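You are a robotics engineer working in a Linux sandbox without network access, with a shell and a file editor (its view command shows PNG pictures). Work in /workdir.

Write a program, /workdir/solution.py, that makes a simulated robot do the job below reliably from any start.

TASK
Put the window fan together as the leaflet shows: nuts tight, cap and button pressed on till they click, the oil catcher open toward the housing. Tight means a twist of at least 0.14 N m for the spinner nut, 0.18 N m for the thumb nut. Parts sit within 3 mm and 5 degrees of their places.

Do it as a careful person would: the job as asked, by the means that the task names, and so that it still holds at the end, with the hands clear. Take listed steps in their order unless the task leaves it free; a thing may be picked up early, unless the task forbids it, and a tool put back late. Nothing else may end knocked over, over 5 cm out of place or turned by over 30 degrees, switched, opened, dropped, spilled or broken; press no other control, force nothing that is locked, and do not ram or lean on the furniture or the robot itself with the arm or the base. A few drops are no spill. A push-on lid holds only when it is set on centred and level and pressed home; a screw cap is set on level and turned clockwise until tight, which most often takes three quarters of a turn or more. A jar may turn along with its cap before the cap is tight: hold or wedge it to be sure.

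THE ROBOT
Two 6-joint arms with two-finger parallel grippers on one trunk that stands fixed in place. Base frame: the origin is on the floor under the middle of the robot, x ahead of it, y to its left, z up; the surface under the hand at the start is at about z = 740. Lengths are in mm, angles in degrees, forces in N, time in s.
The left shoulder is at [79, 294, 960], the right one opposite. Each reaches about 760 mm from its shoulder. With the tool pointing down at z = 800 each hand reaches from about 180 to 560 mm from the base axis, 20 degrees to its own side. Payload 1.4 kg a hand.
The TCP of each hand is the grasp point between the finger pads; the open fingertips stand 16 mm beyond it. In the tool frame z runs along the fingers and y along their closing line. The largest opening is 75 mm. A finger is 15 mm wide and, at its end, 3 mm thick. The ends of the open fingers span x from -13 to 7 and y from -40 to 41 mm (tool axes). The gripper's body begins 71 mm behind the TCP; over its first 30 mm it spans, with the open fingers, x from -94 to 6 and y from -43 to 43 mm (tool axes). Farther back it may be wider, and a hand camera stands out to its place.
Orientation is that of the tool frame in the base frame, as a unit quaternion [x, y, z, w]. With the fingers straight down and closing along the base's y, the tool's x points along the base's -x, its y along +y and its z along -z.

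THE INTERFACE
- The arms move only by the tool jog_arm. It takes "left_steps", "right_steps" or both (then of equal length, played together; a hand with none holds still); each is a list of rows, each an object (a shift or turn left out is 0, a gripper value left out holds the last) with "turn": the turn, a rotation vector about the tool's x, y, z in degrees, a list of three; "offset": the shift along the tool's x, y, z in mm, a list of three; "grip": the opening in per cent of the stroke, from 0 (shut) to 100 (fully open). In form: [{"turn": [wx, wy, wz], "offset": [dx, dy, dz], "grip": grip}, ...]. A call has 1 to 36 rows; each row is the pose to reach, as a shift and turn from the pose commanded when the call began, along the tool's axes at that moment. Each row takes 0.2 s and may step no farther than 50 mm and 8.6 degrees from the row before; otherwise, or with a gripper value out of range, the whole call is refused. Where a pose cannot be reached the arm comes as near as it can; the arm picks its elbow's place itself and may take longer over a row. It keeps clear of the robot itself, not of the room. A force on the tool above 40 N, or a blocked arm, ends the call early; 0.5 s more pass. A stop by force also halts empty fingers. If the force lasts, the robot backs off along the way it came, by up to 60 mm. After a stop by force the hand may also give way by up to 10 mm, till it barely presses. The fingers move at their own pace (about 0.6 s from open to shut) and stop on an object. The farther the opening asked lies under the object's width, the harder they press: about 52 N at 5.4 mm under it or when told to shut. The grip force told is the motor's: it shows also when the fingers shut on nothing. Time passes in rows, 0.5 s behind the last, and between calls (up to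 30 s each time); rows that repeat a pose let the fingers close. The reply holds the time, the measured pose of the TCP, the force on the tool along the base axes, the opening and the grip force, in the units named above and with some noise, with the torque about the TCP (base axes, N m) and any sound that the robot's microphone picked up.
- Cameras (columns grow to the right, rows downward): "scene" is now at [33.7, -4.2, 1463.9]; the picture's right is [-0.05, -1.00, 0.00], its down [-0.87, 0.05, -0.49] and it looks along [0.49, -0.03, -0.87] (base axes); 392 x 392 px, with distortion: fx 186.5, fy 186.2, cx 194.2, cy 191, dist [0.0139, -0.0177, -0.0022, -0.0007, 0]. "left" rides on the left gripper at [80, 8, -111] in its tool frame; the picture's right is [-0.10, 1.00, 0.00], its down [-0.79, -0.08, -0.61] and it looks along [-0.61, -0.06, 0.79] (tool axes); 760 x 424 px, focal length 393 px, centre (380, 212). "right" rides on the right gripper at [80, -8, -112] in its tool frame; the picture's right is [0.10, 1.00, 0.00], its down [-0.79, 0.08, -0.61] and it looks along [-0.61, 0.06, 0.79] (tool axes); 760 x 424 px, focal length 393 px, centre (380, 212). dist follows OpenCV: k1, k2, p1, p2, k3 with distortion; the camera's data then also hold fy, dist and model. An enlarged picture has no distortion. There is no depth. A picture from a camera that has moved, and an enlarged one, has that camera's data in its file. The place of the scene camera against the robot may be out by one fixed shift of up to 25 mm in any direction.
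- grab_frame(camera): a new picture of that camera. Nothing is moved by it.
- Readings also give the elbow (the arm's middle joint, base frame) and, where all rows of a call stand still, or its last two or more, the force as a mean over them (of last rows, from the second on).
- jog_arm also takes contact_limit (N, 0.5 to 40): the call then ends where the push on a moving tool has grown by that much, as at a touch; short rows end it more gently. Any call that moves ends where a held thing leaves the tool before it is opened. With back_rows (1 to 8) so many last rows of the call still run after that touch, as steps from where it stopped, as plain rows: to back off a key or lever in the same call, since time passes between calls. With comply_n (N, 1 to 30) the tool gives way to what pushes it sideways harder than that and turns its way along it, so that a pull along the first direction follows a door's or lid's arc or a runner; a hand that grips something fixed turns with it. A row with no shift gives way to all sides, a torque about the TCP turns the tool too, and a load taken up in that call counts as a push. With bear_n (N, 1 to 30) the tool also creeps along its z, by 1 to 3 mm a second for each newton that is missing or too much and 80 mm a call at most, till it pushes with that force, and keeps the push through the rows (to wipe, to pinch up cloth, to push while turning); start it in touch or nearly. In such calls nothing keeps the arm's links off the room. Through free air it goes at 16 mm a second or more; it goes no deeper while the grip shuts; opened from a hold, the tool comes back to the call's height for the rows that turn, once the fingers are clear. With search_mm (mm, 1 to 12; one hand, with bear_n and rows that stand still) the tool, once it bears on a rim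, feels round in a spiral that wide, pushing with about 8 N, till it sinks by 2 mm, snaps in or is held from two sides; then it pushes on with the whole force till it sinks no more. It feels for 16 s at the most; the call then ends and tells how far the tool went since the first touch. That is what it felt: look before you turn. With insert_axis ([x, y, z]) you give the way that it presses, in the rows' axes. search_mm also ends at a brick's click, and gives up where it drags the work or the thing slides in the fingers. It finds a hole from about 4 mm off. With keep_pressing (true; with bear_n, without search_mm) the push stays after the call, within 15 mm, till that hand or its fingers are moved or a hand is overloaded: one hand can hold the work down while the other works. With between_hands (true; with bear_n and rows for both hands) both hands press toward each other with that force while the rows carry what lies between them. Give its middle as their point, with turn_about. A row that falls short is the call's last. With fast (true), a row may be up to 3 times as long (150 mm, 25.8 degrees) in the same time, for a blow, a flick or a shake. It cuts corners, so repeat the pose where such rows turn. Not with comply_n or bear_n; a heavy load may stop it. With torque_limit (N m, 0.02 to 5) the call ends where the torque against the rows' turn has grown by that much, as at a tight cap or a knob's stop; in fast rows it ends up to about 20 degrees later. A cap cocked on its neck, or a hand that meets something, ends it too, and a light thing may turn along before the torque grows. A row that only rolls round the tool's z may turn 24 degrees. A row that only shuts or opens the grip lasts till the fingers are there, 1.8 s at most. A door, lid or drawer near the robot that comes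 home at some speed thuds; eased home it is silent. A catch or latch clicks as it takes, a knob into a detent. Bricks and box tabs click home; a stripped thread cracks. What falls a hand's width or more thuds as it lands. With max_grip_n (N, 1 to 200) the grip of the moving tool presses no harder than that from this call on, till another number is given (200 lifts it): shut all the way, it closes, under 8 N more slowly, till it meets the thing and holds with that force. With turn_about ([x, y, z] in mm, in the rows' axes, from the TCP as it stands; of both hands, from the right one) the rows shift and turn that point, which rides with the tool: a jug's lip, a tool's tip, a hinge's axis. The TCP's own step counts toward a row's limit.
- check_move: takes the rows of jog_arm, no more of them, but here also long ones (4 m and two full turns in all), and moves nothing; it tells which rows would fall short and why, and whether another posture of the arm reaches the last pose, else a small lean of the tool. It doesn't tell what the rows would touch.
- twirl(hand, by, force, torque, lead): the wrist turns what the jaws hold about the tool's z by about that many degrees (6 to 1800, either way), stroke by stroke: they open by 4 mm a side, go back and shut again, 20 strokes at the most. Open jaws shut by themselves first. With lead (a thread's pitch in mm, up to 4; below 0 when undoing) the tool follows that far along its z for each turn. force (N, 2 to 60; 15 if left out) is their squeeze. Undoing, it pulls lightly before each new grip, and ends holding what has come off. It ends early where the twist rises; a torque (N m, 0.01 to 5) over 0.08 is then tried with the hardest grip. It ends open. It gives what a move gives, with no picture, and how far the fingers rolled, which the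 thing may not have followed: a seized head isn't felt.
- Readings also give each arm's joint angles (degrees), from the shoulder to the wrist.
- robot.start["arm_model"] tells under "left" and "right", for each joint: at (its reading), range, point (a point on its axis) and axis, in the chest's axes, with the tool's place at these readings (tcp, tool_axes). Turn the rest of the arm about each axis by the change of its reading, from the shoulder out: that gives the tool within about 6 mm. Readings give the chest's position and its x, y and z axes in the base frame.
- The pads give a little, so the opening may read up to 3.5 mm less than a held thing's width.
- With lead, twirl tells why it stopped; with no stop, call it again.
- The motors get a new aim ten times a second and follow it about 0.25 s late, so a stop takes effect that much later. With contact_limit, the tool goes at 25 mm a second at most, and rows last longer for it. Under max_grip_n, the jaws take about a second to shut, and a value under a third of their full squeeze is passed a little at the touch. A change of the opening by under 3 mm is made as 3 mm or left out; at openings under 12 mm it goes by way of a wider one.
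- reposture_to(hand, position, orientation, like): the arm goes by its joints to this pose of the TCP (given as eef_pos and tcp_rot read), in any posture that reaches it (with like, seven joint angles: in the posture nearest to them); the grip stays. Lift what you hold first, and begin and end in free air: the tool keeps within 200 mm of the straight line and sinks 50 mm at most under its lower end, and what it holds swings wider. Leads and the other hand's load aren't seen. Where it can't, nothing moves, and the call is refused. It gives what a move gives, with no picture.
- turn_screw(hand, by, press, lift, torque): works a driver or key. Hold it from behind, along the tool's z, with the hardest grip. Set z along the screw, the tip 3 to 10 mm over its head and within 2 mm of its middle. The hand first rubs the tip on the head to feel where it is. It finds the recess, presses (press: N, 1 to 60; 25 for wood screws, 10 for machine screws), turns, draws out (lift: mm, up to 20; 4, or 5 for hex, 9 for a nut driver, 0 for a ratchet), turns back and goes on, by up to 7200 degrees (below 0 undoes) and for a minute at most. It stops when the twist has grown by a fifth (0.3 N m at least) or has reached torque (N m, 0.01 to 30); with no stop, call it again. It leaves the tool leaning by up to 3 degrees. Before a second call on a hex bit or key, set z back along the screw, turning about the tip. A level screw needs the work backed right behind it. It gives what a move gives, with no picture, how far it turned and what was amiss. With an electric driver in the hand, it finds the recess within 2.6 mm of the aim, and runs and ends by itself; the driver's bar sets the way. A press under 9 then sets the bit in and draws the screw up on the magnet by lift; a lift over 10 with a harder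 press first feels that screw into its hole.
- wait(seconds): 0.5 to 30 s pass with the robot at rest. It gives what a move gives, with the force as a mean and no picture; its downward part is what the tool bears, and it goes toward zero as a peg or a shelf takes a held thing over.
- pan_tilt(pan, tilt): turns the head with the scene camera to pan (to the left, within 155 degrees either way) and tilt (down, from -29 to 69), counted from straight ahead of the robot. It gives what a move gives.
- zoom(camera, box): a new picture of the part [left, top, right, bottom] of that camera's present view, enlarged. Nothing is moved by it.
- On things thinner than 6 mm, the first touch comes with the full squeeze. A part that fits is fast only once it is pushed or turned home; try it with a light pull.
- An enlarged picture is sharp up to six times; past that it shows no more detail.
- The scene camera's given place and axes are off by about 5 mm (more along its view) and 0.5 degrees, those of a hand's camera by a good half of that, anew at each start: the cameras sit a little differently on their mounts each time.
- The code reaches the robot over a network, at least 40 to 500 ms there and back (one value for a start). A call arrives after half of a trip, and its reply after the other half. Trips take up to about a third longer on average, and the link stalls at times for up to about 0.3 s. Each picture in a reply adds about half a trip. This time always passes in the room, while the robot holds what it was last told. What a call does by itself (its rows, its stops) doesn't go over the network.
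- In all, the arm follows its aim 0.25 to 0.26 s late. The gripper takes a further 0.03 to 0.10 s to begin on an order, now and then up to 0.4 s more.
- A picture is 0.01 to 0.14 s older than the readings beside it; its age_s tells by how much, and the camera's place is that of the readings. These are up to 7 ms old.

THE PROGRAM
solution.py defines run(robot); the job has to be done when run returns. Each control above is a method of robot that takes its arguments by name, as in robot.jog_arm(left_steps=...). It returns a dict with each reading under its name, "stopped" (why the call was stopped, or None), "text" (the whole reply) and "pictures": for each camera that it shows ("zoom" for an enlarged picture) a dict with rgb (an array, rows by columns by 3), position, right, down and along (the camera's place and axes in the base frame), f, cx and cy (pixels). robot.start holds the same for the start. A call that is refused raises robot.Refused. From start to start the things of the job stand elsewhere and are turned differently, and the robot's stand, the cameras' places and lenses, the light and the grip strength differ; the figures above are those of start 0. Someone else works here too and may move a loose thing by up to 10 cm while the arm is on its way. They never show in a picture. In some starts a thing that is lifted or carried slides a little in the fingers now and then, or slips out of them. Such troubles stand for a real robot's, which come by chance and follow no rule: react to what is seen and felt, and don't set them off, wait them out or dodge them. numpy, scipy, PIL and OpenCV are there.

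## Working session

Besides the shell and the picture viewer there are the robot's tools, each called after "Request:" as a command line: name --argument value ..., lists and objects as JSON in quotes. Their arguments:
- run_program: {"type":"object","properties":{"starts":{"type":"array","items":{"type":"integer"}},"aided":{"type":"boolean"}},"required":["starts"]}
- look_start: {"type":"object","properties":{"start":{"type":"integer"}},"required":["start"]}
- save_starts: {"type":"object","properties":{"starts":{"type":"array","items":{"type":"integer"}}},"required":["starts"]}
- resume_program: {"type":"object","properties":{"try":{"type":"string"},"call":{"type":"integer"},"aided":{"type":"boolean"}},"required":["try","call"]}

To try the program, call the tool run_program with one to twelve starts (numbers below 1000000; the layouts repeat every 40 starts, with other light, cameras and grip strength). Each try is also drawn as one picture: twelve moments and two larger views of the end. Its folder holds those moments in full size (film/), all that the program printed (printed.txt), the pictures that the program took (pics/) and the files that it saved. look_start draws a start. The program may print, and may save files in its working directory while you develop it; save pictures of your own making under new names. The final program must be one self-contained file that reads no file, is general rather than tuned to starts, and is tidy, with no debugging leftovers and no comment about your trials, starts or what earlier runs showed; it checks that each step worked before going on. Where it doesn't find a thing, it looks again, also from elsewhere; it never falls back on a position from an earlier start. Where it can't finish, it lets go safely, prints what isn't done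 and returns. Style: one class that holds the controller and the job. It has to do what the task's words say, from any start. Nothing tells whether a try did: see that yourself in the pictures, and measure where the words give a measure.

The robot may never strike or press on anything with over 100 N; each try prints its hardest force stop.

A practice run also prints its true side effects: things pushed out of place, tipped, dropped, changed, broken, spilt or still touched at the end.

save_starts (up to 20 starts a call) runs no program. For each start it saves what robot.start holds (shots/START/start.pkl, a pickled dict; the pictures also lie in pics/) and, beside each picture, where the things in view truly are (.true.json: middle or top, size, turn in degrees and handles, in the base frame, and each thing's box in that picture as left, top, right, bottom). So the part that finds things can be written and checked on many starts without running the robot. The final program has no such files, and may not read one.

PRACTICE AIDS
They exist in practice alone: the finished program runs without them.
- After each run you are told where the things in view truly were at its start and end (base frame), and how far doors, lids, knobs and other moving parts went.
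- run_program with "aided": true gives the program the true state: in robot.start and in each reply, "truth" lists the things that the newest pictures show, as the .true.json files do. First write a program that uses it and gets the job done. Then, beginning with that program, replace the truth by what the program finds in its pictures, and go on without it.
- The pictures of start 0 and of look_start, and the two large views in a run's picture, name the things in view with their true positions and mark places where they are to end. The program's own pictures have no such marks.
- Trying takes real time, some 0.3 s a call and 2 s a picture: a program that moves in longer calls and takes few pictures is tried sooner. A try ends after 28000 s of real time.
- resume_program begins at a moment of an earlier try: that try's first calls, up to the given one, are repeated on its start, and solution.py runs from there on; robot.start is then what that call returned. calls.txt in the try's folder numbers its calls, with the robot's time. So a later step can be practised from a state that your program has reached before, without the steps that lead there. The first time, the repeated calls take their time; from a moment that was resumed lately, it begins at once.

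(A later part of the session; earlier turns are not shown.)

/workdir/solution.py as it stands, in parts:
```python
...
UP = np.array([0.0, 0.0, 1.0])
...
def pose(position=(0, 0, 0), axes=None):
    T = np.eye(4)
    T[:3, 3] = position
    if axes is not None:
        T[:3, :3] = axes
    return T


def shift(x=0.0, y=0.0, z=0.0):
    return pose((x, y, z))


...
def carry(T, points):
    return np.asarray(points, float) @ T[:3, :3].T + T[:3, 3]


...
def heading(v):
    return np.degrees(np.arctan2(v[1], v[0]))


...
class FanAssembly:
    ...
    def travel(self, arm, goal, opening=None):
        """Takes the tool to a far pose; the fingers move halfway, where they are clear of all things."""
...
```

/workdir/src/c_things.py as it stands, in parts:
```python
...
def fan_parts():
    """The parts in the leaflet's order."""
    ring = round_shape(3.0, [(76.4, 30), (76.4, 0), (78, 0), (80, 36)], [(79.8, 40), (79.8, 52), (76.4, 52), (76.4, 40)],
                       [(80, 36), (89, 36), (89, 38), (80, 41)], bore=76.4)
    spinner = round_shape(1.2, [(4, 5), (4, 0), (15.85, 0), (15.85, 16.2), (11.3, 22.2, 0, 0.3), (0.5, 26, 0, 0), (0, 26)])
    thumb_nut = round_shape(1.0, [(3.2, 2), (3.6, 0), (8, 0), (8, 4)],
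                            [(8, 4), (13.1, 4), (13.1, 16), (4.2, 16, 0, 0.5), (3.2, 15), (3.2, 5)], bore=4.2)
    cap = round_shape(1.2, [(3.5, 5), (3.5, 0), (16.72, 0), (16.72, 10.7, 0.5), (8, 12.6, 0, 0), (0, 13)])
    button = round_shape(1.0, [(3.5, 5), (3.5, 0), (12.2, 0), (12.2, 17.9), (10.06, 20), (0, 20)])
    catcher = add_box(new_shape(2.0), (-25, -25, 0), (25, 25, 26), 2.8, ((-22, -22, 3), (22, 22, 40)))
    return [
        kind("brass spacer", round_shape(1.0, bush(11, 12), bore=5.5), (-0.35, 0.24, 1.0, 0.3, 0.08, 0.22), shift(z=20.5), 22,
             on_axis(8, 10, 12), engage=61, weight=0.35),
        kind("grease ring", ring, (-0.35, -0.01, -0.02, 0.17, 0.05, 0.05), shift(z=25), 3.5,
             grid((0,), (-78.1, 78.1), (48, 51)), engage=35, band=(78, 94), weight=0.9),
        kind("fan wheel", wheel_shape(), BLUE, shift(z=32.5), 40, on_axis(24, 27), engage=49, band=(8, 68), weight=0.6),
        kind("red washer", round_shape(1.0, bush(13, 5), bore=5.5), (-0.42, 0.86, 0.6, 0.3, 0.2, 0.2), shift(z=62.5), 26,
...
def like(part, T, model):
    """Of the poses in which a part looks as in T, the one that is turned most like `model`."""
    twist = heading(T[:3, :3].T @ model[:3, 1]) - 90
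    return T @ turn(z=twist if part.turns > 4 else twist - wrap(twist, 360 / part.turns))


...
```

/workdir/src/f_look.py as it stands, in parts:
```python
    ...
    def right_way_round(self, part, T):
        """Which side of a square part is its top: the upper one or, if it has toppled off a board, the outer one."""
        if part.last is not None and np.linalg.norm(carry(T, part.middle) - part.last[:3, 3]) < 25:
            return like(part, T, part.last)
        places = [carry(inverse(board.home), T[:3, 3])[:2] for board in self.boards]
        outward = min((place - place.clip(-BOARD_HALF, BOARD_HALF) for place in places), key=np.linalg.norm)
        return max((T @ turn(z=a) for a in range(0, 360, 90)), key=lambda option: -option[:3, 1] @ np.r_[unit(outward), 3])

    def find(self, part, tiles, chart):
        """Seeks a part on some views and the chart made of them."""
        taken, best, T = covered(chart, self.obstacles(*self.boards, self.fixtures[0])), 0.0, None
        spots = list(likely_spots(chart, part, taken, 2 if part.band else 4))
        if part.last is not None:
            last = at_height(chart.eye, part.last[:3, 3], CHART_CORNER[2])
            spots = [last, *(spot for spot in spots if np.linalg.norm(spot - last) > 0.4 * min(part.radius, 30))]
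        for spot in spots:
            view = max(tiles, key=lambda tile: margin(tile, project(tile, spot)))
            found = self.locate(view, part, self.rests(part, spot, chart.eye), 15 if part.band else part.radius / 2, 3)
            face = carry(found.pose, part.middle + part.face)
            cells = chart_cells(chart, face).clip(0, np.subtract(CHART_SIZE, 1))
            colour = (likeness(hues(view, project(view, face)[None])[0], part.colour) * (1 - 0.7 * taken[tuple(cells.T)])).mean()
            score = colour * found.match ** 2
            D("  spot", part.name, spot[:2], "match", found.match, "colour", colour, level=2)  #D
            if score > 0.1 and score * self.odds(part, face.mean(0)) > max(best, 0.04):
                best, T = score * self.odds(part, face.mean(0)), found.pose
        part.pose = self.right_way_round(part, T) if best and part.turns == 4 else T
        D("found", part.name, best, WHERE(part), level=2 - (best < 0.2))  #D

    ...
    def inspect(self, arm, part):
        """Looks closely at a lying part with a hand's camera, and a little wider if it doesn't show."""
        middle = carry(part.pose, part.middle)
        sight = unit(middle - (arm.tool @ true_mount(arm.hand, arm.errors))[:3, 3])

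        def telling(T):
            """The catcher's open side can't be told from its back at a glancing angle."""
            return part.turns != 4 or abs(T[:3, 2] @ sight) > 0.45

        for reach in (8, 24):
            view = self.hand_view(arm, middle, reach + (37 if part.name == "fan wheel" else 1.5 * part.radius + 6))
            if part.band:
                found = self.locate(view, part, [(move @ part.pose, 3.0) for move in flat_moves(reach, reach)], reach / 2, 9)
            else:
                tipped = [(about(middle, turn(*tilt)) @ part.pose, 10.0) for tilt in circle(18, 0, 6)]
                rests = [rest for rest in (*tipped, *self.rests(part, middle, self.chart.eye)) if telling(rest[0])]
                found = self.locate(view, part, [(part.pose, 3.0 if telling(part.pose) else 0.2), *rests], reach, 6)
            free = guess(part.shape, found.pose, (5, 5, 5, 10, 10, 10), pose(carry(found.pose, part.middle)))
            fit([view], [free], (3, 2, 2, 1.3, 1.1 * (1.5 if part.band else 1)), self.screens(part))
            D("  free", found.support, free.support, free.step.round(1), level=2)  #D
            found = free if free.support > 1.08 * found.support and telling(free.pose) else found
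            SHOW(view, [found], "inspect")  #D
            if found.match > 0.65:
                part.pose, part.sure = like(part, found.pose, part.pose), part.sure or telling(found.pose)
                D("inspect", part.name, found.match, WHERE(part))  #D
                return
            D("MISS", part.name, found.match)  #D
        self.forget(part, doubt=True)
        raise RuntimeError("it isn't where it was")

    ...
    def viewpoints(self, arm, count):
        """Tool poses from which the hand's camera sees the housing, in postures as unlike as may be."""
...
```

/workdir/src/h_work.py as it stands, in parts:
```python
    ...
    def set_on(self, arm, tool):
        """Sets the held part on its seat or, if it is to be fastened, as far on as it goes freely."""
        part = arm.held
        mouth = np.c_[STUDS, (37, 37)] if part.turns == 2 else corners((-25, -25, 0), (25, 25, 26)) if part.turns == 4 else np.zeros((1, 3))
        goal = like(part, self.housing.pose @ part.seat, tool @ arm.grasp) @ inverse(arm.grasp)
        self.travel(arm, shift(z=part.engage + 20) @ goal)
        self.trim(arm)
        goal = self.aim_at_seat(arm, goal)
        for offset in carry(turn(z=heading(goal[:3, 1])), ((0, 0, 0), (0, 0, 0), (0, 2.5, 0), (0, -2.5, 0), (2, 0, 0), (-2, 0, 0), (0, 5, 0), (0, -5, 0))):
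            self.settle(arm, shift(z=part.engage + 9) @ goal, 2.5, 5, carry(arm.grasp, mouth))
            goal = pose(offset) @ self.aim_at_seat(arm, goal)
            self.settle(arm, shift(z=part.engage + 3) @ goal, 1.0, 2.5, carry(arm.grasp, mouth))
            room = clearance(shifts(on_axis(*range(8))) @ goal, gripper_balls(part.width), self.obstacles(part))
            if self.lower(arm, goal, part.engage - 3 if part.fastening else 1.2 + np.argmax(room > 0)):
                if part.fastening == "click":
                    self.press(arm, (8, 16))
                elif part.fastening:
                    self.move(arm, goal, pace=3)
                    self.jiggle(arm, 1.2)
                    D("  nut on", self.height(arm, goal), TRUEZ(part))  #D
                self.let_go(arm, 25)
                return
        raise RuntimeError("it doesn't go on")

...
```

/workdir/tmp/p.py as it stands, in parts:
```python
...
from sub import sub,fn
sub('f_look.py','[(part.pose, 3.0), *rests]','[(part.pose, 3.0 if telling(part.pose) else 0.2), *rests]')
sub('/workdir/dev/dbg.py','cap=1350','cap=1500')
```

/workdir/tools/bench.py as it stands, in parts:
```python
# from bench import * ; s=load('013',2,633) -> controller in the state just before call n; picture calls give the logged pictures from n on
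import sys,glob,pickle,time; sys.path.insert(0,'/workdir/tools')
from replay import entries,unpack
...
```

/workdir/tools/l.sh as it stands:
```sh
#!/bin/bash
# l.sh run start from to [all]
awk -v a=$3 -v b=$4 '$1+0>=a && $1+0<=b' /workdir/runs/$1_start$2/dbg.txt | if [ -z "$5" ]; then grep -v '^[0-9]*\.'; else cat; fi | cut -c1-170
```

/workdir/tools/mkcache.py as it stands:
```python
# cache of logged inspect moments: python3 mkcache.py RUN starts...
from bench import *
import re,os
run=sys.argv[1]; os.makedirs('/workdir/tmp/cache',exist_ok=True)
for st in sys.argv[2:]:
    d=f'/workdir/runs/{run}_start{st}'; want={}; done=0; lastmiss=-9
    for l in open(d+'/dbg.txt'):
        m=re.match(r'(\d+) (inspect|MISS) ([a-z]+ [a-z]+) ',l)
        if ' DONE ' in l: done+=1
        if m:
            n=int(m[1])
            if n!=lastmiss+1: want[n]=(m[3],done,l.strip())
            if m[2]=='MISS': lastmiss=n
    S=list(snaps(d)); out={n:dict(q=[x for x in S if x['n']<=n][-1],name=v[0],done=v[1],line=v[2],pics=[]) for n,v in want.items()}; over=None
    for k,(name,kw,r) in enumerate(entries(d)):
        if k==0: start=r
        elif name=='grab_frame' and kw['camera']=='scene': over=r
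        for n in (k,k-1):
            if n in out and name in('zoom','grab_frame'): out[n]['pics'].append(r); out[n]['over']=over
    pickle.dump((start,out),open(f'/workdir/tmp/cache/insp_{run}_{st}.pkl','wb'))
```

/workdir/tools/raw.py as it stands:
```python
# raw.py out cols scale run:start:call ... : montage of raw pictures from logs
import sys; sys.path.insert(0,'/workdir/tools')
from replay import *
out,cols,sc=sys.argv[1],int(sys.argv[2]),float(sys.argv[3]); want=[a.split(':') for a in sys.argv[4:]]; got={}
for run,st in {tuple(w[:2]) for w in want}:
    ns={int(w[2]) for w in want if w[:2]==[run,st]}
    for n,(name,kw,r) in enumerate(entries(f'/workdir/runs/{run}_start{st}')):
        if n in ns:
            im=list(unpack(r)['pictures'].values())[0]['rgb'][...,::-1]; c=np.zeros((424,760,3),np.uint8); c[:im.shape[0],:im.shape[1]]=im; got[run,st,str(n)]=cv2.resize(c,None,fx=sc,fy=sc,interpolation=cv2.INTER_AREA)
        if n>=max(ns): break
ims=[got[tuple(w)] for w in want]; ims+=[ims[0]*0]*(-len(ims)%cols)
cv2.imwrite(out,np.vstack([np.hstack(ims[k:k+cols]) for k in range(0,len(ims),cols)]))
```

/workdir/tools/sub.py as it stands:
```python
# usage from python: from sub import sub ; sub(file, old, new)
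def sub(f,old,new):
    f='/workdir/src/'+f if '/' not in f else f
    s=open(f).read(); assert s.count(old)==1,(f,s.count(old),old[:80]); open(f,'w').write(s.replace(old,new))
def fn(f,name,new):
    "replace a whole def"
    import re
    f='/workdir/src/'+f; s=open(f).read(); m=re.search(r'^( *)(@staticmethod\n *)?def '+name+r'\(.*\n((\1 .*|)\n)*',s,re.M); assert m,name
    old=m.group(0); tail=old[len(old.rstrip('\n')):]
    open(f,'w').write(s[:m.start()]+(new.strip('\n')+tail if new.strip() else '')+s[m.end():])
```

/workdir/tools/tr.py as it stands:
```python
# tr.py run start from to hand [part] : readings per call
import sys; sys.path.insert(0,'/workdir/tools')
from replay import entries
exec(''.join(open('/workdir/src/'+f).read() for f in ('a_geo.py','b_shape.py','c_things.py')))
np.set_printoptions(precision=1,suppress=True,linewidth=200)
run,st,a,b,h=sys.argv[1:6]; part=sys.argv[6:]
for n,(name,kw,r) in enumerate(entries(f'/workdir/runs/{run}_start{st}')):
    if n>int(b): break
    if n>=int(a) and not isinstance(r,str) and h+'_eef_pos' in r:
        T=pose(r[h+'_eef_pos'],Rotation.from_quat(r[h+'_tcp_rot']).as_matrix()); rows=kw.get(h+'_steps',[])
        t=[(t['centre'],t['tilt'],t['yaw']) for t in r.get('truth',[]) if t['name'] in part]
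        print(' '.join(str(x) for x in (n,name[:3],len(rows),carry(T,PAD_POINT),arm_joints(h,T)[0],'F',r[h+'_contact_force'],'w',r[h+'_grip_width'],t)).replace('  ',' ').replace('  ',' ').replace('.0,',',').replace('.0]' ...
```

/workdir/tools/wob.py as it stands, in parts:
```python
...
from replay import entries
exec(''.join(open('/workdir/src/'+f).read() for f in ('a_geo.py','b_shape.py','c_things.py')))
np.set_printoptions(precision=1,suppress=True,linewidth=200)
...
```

```bash
cd /workdir && tools/l.sh 017 3 804 930 | grep -v "spot\|lower" | cut -c1-170
```

```text
804  seat using 0.95 81 [0.4 0.2 -0.2 0.2] guard 0.91 381 [0.5 -0.2 -1.4 0. ] part 0.89 [-0.3 0.8 1.7 -1.8 -0.9 -0. ]
804  gap [-0.1 0.3 1. ] 2.61 T[1,0,0]/0/-100
804 DONE guard cap T[1,0,0]/0/-100 t 1550.40
804 look left 2.92 [-8. 16. 116. 22. 10. -25.]
809 inspect oil catcher 0.92 [515. 193.4 776.5] tilt 90 dir -171 yaw 99.1 | err [-0.1 0.5 1.5] tilt 0 yaw 99.0
809 plan oil catcher 8.66 direct inf pick 1.16 place 3.01 False
809   way left [-11. 0. 13.] -90 [-13. 66. 50. 64. -1. -23.] [-4. 43. 95. 42. -0. -95.]
812 inspect oil catcher 0.82 [515.7 194.1 773.8] tilt 89 dir -170 yaw 100.0 | err [ 0.6 1.2 -1.2] tilt 0 yaw 99.0
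815  gripped 49.40 [-0.9 -0.2 0. -0.1 -0.2 -0.1]
817 held oil catcher 0.86 [0.06 0.14 -0.76 1.99 0.45 -0.01] 49.40
822 plan oil catcher 6.55 direct 6.55 pick 1.17 place 3.01 True
822   way left [-11. 0. 13.] 125 [-2. 40. 97. 42. 35. 89.] [-55. 33. 108. 17. -29. -53.]
825 inspect oil catcher 0.88 [469.4 238.2 776.2] tilt 93 dir -91 yaw 178.6 | err [0.2 0.2 1.2] tilt 0 yaw 179.0
828  gripped 49.20 [0.2 -1.2 1.9 0.3 -0.1 -0.5]
830 held oil catcher 0.89 [3.34 0.07 -0.3 0.23 -9.5 0.05] 49.20
831 watch 0.92 [455.1 -34.5 804.5] tilt 0 dir 7 yaw -87.3 | err [0.3 0.5 5.5] tilt 0 yaw -87.0
832 TEXT ['stopped in row 6 (left hand): the held thing left the tool; the commanded pose is now the measured one']
834 TROUBLE the arm was stopped on its way
847 watch 0.97 [455.1 -34.6 804.5] tilt 0 dir 8 yaw -87.2 | err [0.3 0.5 5.5] tilt 0 yaw -87.0
847 look left 3.08 [-16. 8. 123. 29. -1. -4.]
850 inspect oil catcher 0.77 [444.8 211. 764. ] tilt 1 dir 158 yaw 131.4 | err [-0.3 2. 1. ] tilt 90 yaw -138.0
850 plan oil catcher 15.67 direct inf pick 1.02 place 3.01 False
850   way left [-11. 0. 13.] -30 [-3. 67. 61. 73. 21. -41.] [-45. 31. 147. -44. 35. 28.]
853 inspect oil catcher 0.99 [443.9 210.1 765.1] tilt 1 dir 65 yaw 131.4 | err [-1.2 1.1 2.1] tilt 90 yaw -138.0
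859  gripped 49.20 [1.2 1.2 2.5 0. 0.7 -0.3]
861 held oil catcher 0.89 [2.35 0.01 -0.2 0.18 3.9 1.04] 49.20
867 plan oil catcher 6.92 direct 6.92 pick 1.72 place 3.01 True
867   way right [-11. 0. 13.] 125 [42. 20. 140. -9. -30. -42.] [49. 31. 114. 14. 23. 38.]
873 inspect oil catcher 0.90 [262.1 -0.8 765.6] tilt 90 dir 90 yaw 0.4 | err [-0.8 1.9 0.6] tilt 90 yaw 91.0
873 plan oil catcher 5.80 direct 5.80 pick 1.47 place 3.01 True
873   way right [-11. 0. 13.] 125 [45. 22. 132. 5. -25. -42.] [49. 31. 114. 14. 23. 38.]
875 inspect oil catcher 0.91 [261.1 -0.5 765.8] tilt 90 dir 92 yaw 1.6 | err [-1.8 2.2 0.8] tilt 90 yaw 91.0
878  gripped 49.20 [0.1 0.8 0.7 -0.1 0.1 -0.1]
880 held oil catcher 0.98 [1.67 0.25 -1.57 -0.04 -0.88 -0.08] 49.20
881 watch 0.97 [455. -34.4 804.5] tilt 0 dir 14 yaw -87.3 | err [0.2 0.6 5.5] tilt 0 yaw -87.0
884  seat using 0.89 165 [-0.5 1.2 -0.2 0. ] guard 0.78 588 [-0.1 0.3 -1.2 0.3] part 0.94 [-0.3 -0.1 -0. -0. 0.1 -0.1]
889 TROUBLE the hand doesn't get to its place
897 plan oil catcher 5.88 direct 5.88 pick 1.47 place 3.01 True
897   way right [-11. 0. 13.] 125 [44. 21. 133. 4. -27. -43.] [49. 31. 114. 14. 23. 38.]
900 inspect oil catcher 0.91 [260. -2.9 765.4] tilt 91 dir 92 yaw 2.2 | err [-1.8 1.8 0.4] tilt 90 yaw 91.0
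904  gripped 49.20 [-0.2 -0.1 0.9 0.1 -0. -0.2]
906 held oil catcher 0.99 [0.89 0.25 -1.02 0.47 -1.69 -0.01] 49.20
907 watch 0.97 [455. -34.4 804.5] tilt 0 dir 19 yaw -87.3 | err [0.2 0.6 5.5] tilt 0 yaw -87.0
910  seat using 0.83 290 [-0.6 1.3 0.2 -0.1] guard 0.81 580 [1.5 0.1 -0.6 0.2] part 0.96 [-0.2 -0.1 0. 0.4 0.3 -0. ]
913  seat using 0.81 296 [-0.5 1.5 -0. -0.3] guard 0.80 580 [0.8 0.4 -1.1 0. ] part 0.99 [0. 0. -0. -0.2 0.4 -0. ]
928  seat using 0.78 302 [0. 1.7 -0.9 -0.3] guard 0.82 394 [1.3 0.2 -2. 0.2] part 0.88 [0.4 0.9 -0.7 0.8 -0.1 2.4]
928  gap [0.5 -0.5 0.8] 2.49 T[1,0,0]/90/3
928 DONE oil catcher T[1,0,0]/90/3 t 1790.20
928 plan speed button 4.29 direct 4.29 pick 1.22 place 2.81 True
928   way right [0. 0. 9.] 0 [-3. 46. 92. 48. -1. 74.] [41. 33. 106. 45. -2. -94.]
```

```bash
cd /workdir && python3 tools/raw.py tmp/m.png 2 0.9 017:3:850 017:3:853 017:3:809 017:3:873; python3 tools/tr.py 017 3 828 836 left 'oil catcher' | cut -c1-200; python3 tools/j.py 017 3 882 890 right | cut -c1-200; tools/l.sh 017 3 882 890 all;  tools/l.sh 017 15 925 936 all
```

```text
828 jog 3 [465.2 220.7 783.9] [-3.6 40. 95. 43.4 31.4 86.5] F [1.8, -0.1, 2.2] w 49.2 [([466, 224, 775], 0, 178.0)]
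829 jog 8 [463.7 221.6 804.6] [-3.5 37.6 93.8 47.3 31.2 86.8] F [0.2, -0.6, -1.2] w 49.2 [([465, 225, 795], 0, 178.0)]
832 jog 18 [453.1 196. 843.2] [-9.6 33.4 90.2 52.2 25.1 68.8] F [-0.2, 0.6, -0.5] w 38.2 [([444, 195, 763], 90, -138.0)]
833 rep 0 [452.9 196.1 842.9] [-9.6 33.6 90. 52.5 25.1 68.9] F [-0.7, -0.5, 0] w 0.0 [([444, 195, 763], 90, -138.0)]
834 rep 0 [452.9 196.1 842.9] [-9.6 33.6 90. 52.5 25.1 68.9] F [0.2, -0.3, 0.1] w 0.0 [([444, 195, 763], 90, -138.0)]
835 jog 3 [452.8 195.8 842.9] [-9.6 33.5 90. 52.4 25.1 68.9] F [-0.8, 0.4, 0] w 10.1 [([444, 195, 763], 90, -138.0)]
836 jog 9 [452.5 198. 889.9] [-9.3 31. 83. 62.5 25.1 69. ] F [-0.6, -0.4, -1.2] w 10.1 [([444, 195, 763], 90, -138.0)]
882 jog 21 1721.4 cmd [ 48.3 25.8 109.7 23.5 22.3 37.7] d [-0.1 -1.5 -1.3 0.2 0.2 -0.3] ja [24.3, 0.0, 108.4, 23.8] F [0.3, 0.9, 7.1] cam [238.3 -36.7 899.2]
883 grab_frame right None [(array([238.6, -36.8, 899.5]), 0.099)]
884 zoom right None [(array([238.6, -36.8, 899.4]), 0.1)]
885 jog 5 1724.0 cmd [ 48.5 27.6 111.6 20.9 22.5 38. ] d [ 0.3 -3.2 -2.3 1. 2.3 -0.6] ja [24.3, 0.0, 109.4, 21.7] F [-2.9, -0.2, 14.4] cam [238.5 -35.6 893.3]
886 jog 3 1725.4 cmd [ 47.7 28.9 112.4 20.5 21.7 38.2] d [ 1. -4.6 -2.8 0.9 2.9 -1.1] ja [24.3, 0.0, 109.6, 21.5] F [-6.3, -1.1, 17.1] cam [238.7 -36.5 892.6]
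887 jog 3 1726.7 cmd [ 47.5 30.1 113. 20.3 20.2 38.5] d [ 1.3 -5.7 -3.4 1. 4.5 -1.5] ja [24.3, 0.0, 109.7, 21.4] F [-6.2, -0.8, 23.1] cam [238.8 -36.5 892.1]
888 jog 3 1728.0 cmd [ 47.2 30.1 113.6 20.3 18.7 38.8] d [ 1.4 -5.9 -3.6 0.5 5.8 -1.7] ja [24.1, 0.0, 110.1, 20.8] F [-6.8, -0.9, 24.3] cam [238.7 -36.7 891.7]
889 jog 3 1729.3 cmd [ 46.9 30.1 114. 20.5 18.7 39.2] d [ 1.5 -6. -3.8 0.1 5.5 -2. ] ja [24.0, 0.0, 110.2, 20.7] F [-8.3, -0.6, 25.8] cam [239. -37.2 892. ]
890 jog 16 1733.2 cmd [ 47.7 22.2 107.7 30.4 21.6 38.1] d [ 0.1 1.2 0.3 -0.2 0.3 -0.2] ja [23.4, 0.0, 107.9, 30.3] F [0.8, -0.4, -0.5] cam [227.5 -48.9 910.2]
884  seat using 0.89 165 [-0.5 1.2 -0.2 0. ] guard 0.78 588 [-0.1 0.3 -1.2 0.3] part 0.94 [-0.3 -0.1 -0. -0. 0.1 -0.1]
885.   settle [9.5 4.7 22.9] [-0.46 2.09 1.35 -0.67 -2.59 0.29]
886.   settle [9.7 4.4 22.7] [-0.46 2.19 1.04 -0.22 -2.66 0.54]
887.   settle [9.7 4.5 22.2] [-0.46 2.12 1.01 -0.11 -2.65 0.56]
888.   settle [9.3 4.8 22.3] [-0.46 2.35 0.58 0.41 -2.48 0.56]
889.   settle [8.7 5.4 22.4] [-0.46 2.45 0.46 0.53 -2.2 0.56]
889 TROUBLE the hand doesn't get to its place
925 watch 0.96 [ 455.5 -101. 804.5] tilt 0 dir 177 yaw -89.8 | err [-0.5 0.2 5.5] tilt 0 yaw -90.0
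929  seat using 0.77 263 [-0.2 1.8 -0.2 0.7] guard 0.75 533 [-1.3 3.3 -1.4 0.5] part 0.97 [6.7 -0.1 4.3 0.9 -6.1 0.6]
930.   settle [7.2 -7.7 20.2] [0.35 2.05 0.53 0.83 1.35 -0.59]
931.   settle [7.1 -7.5 19.4] [0.35 1.88 0.66 0.68 1.36 -0.43]
932.   settle [7. -7.3 19. ] [0.31 1.85 0.65 0.64 1.28 -0.32]
933.   settle [7.3 -7.1 19.1] [0.02 1.88 0.7 0.57 0.63 -0.32]
934.   settle [7.5 -6.9 19. ] [-0.05 1.81 0.82 0.38 0.61 0.06]
934 TROUBLE the hand doesn't get to its place
```

View /workdir/tmp/m.png

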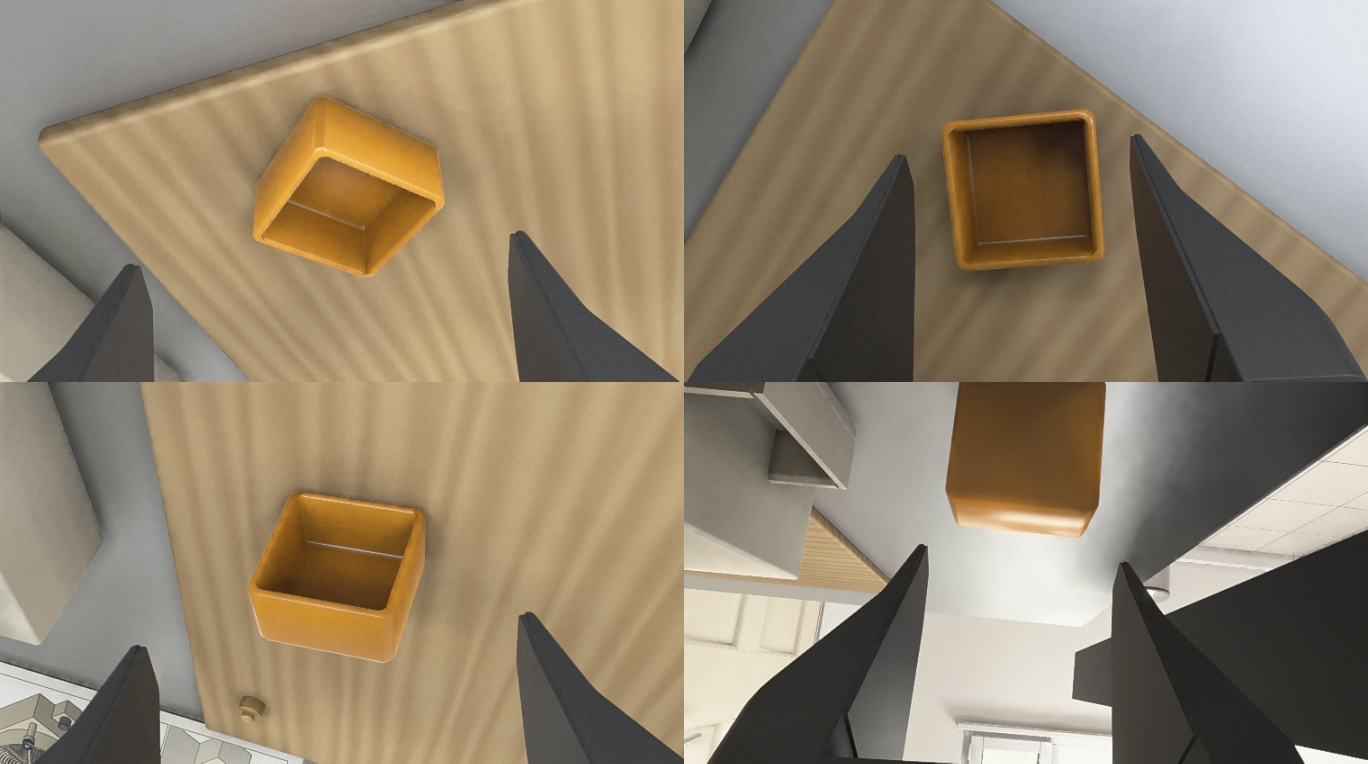

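```bash
cd /workdir && cp -r src old/src017 && cp solution.py old/sol017.py
python3 - <<'EOF'
import sys; sys.path.insert(0,'/workdir/tools')
from sub import sub, fn
sub('c_things.py',"    twist = heading(T[:3, :3].T @ model[:3, 1]) - 90\n","    x, y = (T[:3, :3].T @ model[:3, :2]).T\n    twist = heading(x + 2 * np.cross(y, UP))\n")
sub('c_things.py',"(12.2, 0), (12.2, 17.9)","(12.2, 0), (12.2, 12, 0, 0.5), (12.2, 17.9)")
sub('f_look.py',"        if part.last is not None and np.linalg.norm(carry(T, part.middle) - part.last[:3, 3]) < 25:\n","        if part.last is not None:\n")
sub('h_work.py',"        self.travel(arm, shift(z=part.engage + 20) @ goal)\n","        off_the_wall = -12 * (part.turns == 4) * (goal @ arm.grasp)[:3, 2]\n        self.travel(arm, pose(off_the_wall + (part.engage + 20) * UP) @ goal)\n")
sub('f_look.py',"*rests], reach, 6)","*rests], reach, 60)")
EOF
cd tools; export OMP_NUM_THREADS=1 OPENBLAS_NUM_THREADS=1; (python3 t_insp.py '016*' 'button|catcher|spinner' > ../tmp/b16.txt & python3 t_insp.py '017*' 'button|catcher|spinner' > ../tmp/b17.txt; wait); cat ../tmp/b16.txt ../tmp/b17.txt | sed 's/free.*\] \/\/ //; s/inspect //; s/options //' | cut -c1-170
```

```text
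016_1:285 OK 32/131:52,0.90 32/130:52,0.89 31/130:52,0.89 // spinner nut 0.90 [ 402.4 -241.4 758.3] tilt 32 dir 131 yaw 119.3 | err [ 0.8 -2.4 -0.7] tilt 31 yaw 111.0
016_1:884 OK 92/45:39,0.91 92/45:39,0.91 92/45:39,0.91 // oil catcher 0.91 [484.3 370.2 777.6] tilt 92 dir 45 yaw -44.6 | err [4.5 3.2 2.6] tilt 0 yaw -45.0
016_5:334 OK 30/89:50,0.91 30/89:49,0.92 30/89:49,0.91 // spinner nut 0.91 [ 470.9 -277.3 757.2] tilt 30 dir 89 yaw 120.2 | err [ 1.6 -2.6 -1.8] tilt 30 yaw -103.0
016_5:336 OK 30/88:51,0.92 29/88:50,0.92 29/88:50,0.91 // spinner nut 0.92 [ 471. -277.6 757.6] tilt 30 dir 88 yaw 121.5 | err [ 1.7 -2.9 -1.4] tilt 30 yaw -103.0
016_5:338 OK 29/82:38,0.85 30/83:38,0.84 30/83:38,0.84 // spinner nut 0.85 [ 469.3 -276.7 757.9] tilt 29 dir 82 yaw 120.6 | err [ 0.1 -2.1 -1.1] tilt 30 yaw -103.0
016_5:817 FAIL 99/124:19,0.62 180/111:13,0.43 0/78:-9,0.26 // MISS oil catcher 0.62
016_5:821 FAIL 76/132:16,0.49 1/31:12,0.46 69/125:13,0.46 // MISS oil catcher 0.49
016_8:1199 FAIL 90/154:17,0.62 180/106:9,0.49 69/154:7,0.49 // MISS oil catcher 0.62
016_8:1227 OK 1/69:43,0.70 179/-97:28,0.82 179/-106:28,0.81 // oil catcher 0.78 [450.4 370.1 754.9] tilt 4 dir 91 yaw 78.1 | err [14.1 -0.2 1.9] tilt 90 yaw -102.0
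016_8:1230 OK 2/176:67,0.84 2/173:67,0.83 1/-4:48,0.72 // oil catcher 0.84 [440. 373.1 755. ] tilt 2 dir 176 yaw 77.5 | err [3.7 2.8 2. ] tilt 90 yaw -102.0
016_8:1244 OK 4/145:57,0.84 3/167:57,0.81 180/78:50,1.00 // oil catcher 0.84 [410.8 359.4 756.2] tilt 4 dir 145 yaw -0.9 | err [2.4 3.2 3.2] tilt 90 yaw 179.0
spinner nut 11 [0.9  0.46] [0.85 0.38]
oil catcher 21 [0.86 0.47] [0.49 0.25]
speed button 5 [0.94 0.48] [0.92 0.43]
017_11:901 OK 90/164:73,0.93 90/164:72,0.92 90/163:72,0.92 // oil catcher 0.93 [432.3 332.3 767.5] tilt 90 dir 164 yaw 73.6 | err [5.8 3.2 2.5] tilt 0 yaw 72.0
017_11:904 OK 89/163:50,0.80 88/162:50,0.79 91/162:48,0.80 // oil catcher 0.80 [430.8 332.1 766.2] tilt 89 dir 163 yaw 73.2 | err [4.3 3.1 1.2] tilt 0 yaw 72.0
017_15:150 OK 90/88:43,0.81 90/-92:27,0.59 81/-90:17,0.54 // speed button 0.81 [ 558.2 -228.1 751.9] tilt 90 dir 88 yaw 23.4 | err [ 0.2 -0.9 -0.1] tilt 90 yaw 178.0
017_15:154 OK 91/88:52,0.96 91/88:52,0.95 91/88:52,0.96 // speed button 0.96 [ 558.8 -227.8 752.3] tilt 91 dir 88 yaw 80.1 | err [ 0.8 -0.6 0.3] tilt 90 yaw 178.0
017_15:981 OK 90/-136:56,0.96 90/-136:56,0.95 90/44:39,0.68 // speed button 0.96 [ 346.1 -419.9 754. ] tilt 90 dir -136 yaw -51.3 | err [ 0.2 -2.8 2. ] tilt 90 yaw -46.0
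017_15:998 OK 90/-136:42,0.91 90/-136:42,0.91 90/44:40,0.69 // speed button 0.91 [ 346.3 -419.6 753.8] tilt 90 dir -136 yaw -54.5 | err [ 0.4 -2.4 1.8] tilt 90 yaw -46.0
017_15:1015 OK 90/-136:54,0.92 90/-136:53,0.92 90/44:37,0.66 // speed button 0.92 [ 346.3 -419.7 754.1] tilt 90 dir -136 yaw -49.2 | err [ 0.3 -2.6 2.1] tilt 90 yaw -46.0
017_15:1041 OK 90/132:34,0.95 0/-62:10,0.76 12/43:11,0.75 // speed button 0.95 [ 587.4 -188.1 752.2] tilt 90 dir 132 yaw 42.6 | err [241.4 229.1 0.2] tilt 90 yaw -46.0
017_15:1068 OK 90/132:35,0.95 90/-48:22,0.76 92/87:5,0.84 // speed button 0.95 [ 589.4 -186.4 752.2] tilt 90 dir 132 yaw 42.0 | err [243.4 230.8 0.2] tilt 90 yaw -46.0
017_15:1073 FAIL 83/-179:30,0.58 91/-0:27,0.56 92/148:22,0.59 // MISS speed button 0.58
017_15:1076 OK 93/84:52,0.73 90/-89:48,0.71 90/-87:42,0.70 // speed button 0.73 [ 548.7 -154.8 859.6] tilt 93 dir 84 yaw 79.7 | err [202.7 262.4 107.6] tilt 90 yaw -46.0
017_15:1081 OK 87/-32:61,0.76 91/-56:35,0.59 94/149:21,0.60 // speed button 0.76 [ 545.6 -140.1 859.3] tilt 87 dir -32 yaw 56.6 | err [199.5 277.1 107.3] tilt 90 yaw -46.
017_15:1085 FAIL 91/-180:30,0.63 59/-31:31,0.62 93/0:28,0.61 // MISS speed button 0.63
017_15:1092 OK 80/-30:37,0.68 55/-33:33,0.66 56/-25:31,0.65 // speed button 0.68 [ 527.2 -139.7 859.2] tilt 80 dir -30 yaw 82.5 | err [181.2 277.5 107.2] tilt 90 yaw -46.
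017_15:1095 OK 63/-32:27,0.66 84/-27:27,0.61 84/-28:27,0.61 // speed button 0.70 [ 517.6 -132. 863.2] tilt 62 dir -30 yaw 109.4 | err [171.5 285.2 111.2] tilt 90 yaw -46.
017_15:1098 OK 56/-18:38,0.73 58/-33:38,0.70 79/-29:38,0.68 // speed button 0.73 [ 521.7 -130.4 865.3] tilt 56 dir -18 yaw 118.8 | err [175.7 286.8 113.3] tilt 90 yaw -46
017_17:751 OK 97/139:58,0.79 91/-41:31,0.73 105/141:21,0.63 // oil catcher 0.79 [455.8 392.2 771.8] tilt 97 dir 139 yaw 47.2 | err [1.9 2.3 0.8] tilt 15 yaw 47.0
017_17:754 OK 98/139:38,0.74 100/134:33,0.66 95/141:31,0.65 // oil catcher 0.74 [454.9 391.5 770.6] tilt 98 dir 139 yaw 47.6 | err [ 1.1 1.7 -0.4] tilt 15 yaw 47.0
017_17:800 OK 89/-180:47,0.94 102/-88:9,0.52 94/1:8,0.49 // speed button 0.94 [ 380. -343.4 752.3] tilt 89 dir -180 yaw -18.1 | err [ 0.9 -1.5 0.3] tilt 89 yaw 92.0
017_17:802 OK 89/-179:75,0.95 89/-179:75,0.95 89/-179:75,0.95 // speed button 0.95 [ 381. -343.7 752. ] tilt 89 dir -179 yaw -0.3 | err [ 1.9 -1.8 0. ] tilt 89 yaw 92.0
017_3:850 OK 1/158:50,0.77 1/156:49,0.76 1/158:49,0.76 // oil catcher 0.77 [444.8 211. 764. ] tilt 1 dir 158 yaw 131.4 | err [-0.3 2. 1. ] tilt 90 yaw -138.0
017_4:842 OK 89/153:49,0.79 89/153:49,0.79 89/153:48,0.78 // oil catcher 0.79 [356.6 235.8 765.1] tilt 89 dir 153 yaw 62.6 | err [-0.5 0.7 0.1] tilt 0 yaw 63.0
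017_7:190 OK 30/89:35,0.88 29/89:35,0.85 38/120:20,0.75 // spinner nut 0.88 [ 422.6 -242.2 758.2] tilt 30 dir 89 yaw 117.8 | err [-0.9 -0.1 -0.8] tilt 29 yaw -11.0
017_7:192 OK 29/88:45,0.87 29/88:45,0.87 29/89:40,0.87 // spinner nut 0.87 [ 422.2 -242.4 757.3] tilt 29 dir 88 yaw 120.1 | err [-1.3 -0.3 -1.7] tilt 29 yaw -11.0
017_7:194 OK 29/83:39,0.86 29/84:37,0.85 28/83:37,0.84 // spinner nut 0.86 [ 422.3 -242.3 757.7] tilt 29 dir 83 yaw 120.9 | err [-1.1 -0.2 -1.3] tilt 29 yaw -11.0
017_9:770 OK 1/179:50,0.90 87/16:23,0.65 88/12:19,0.65 // oil catcher 0.90 [353.4 208.6 752.8] tilt 1 dir 179 yaw -74.9 | err [ 5.1 0.9 -0.2] tilt 90 yaw -75.0
spinner nut 13 [0.9  0.44] [0.82 0.37]
oil catcher 31 [0.88 0.48] [0.74 0.32]
speed button 25 [0.86 0.75] [0.58 0.41]
```

```bash
cd /workdir && python3 tools/raw.py tmp/m.png 2 0.8 017:15:1041 017:15:1042 017:15:1036 017:15:150
```

```text
(no output)
```

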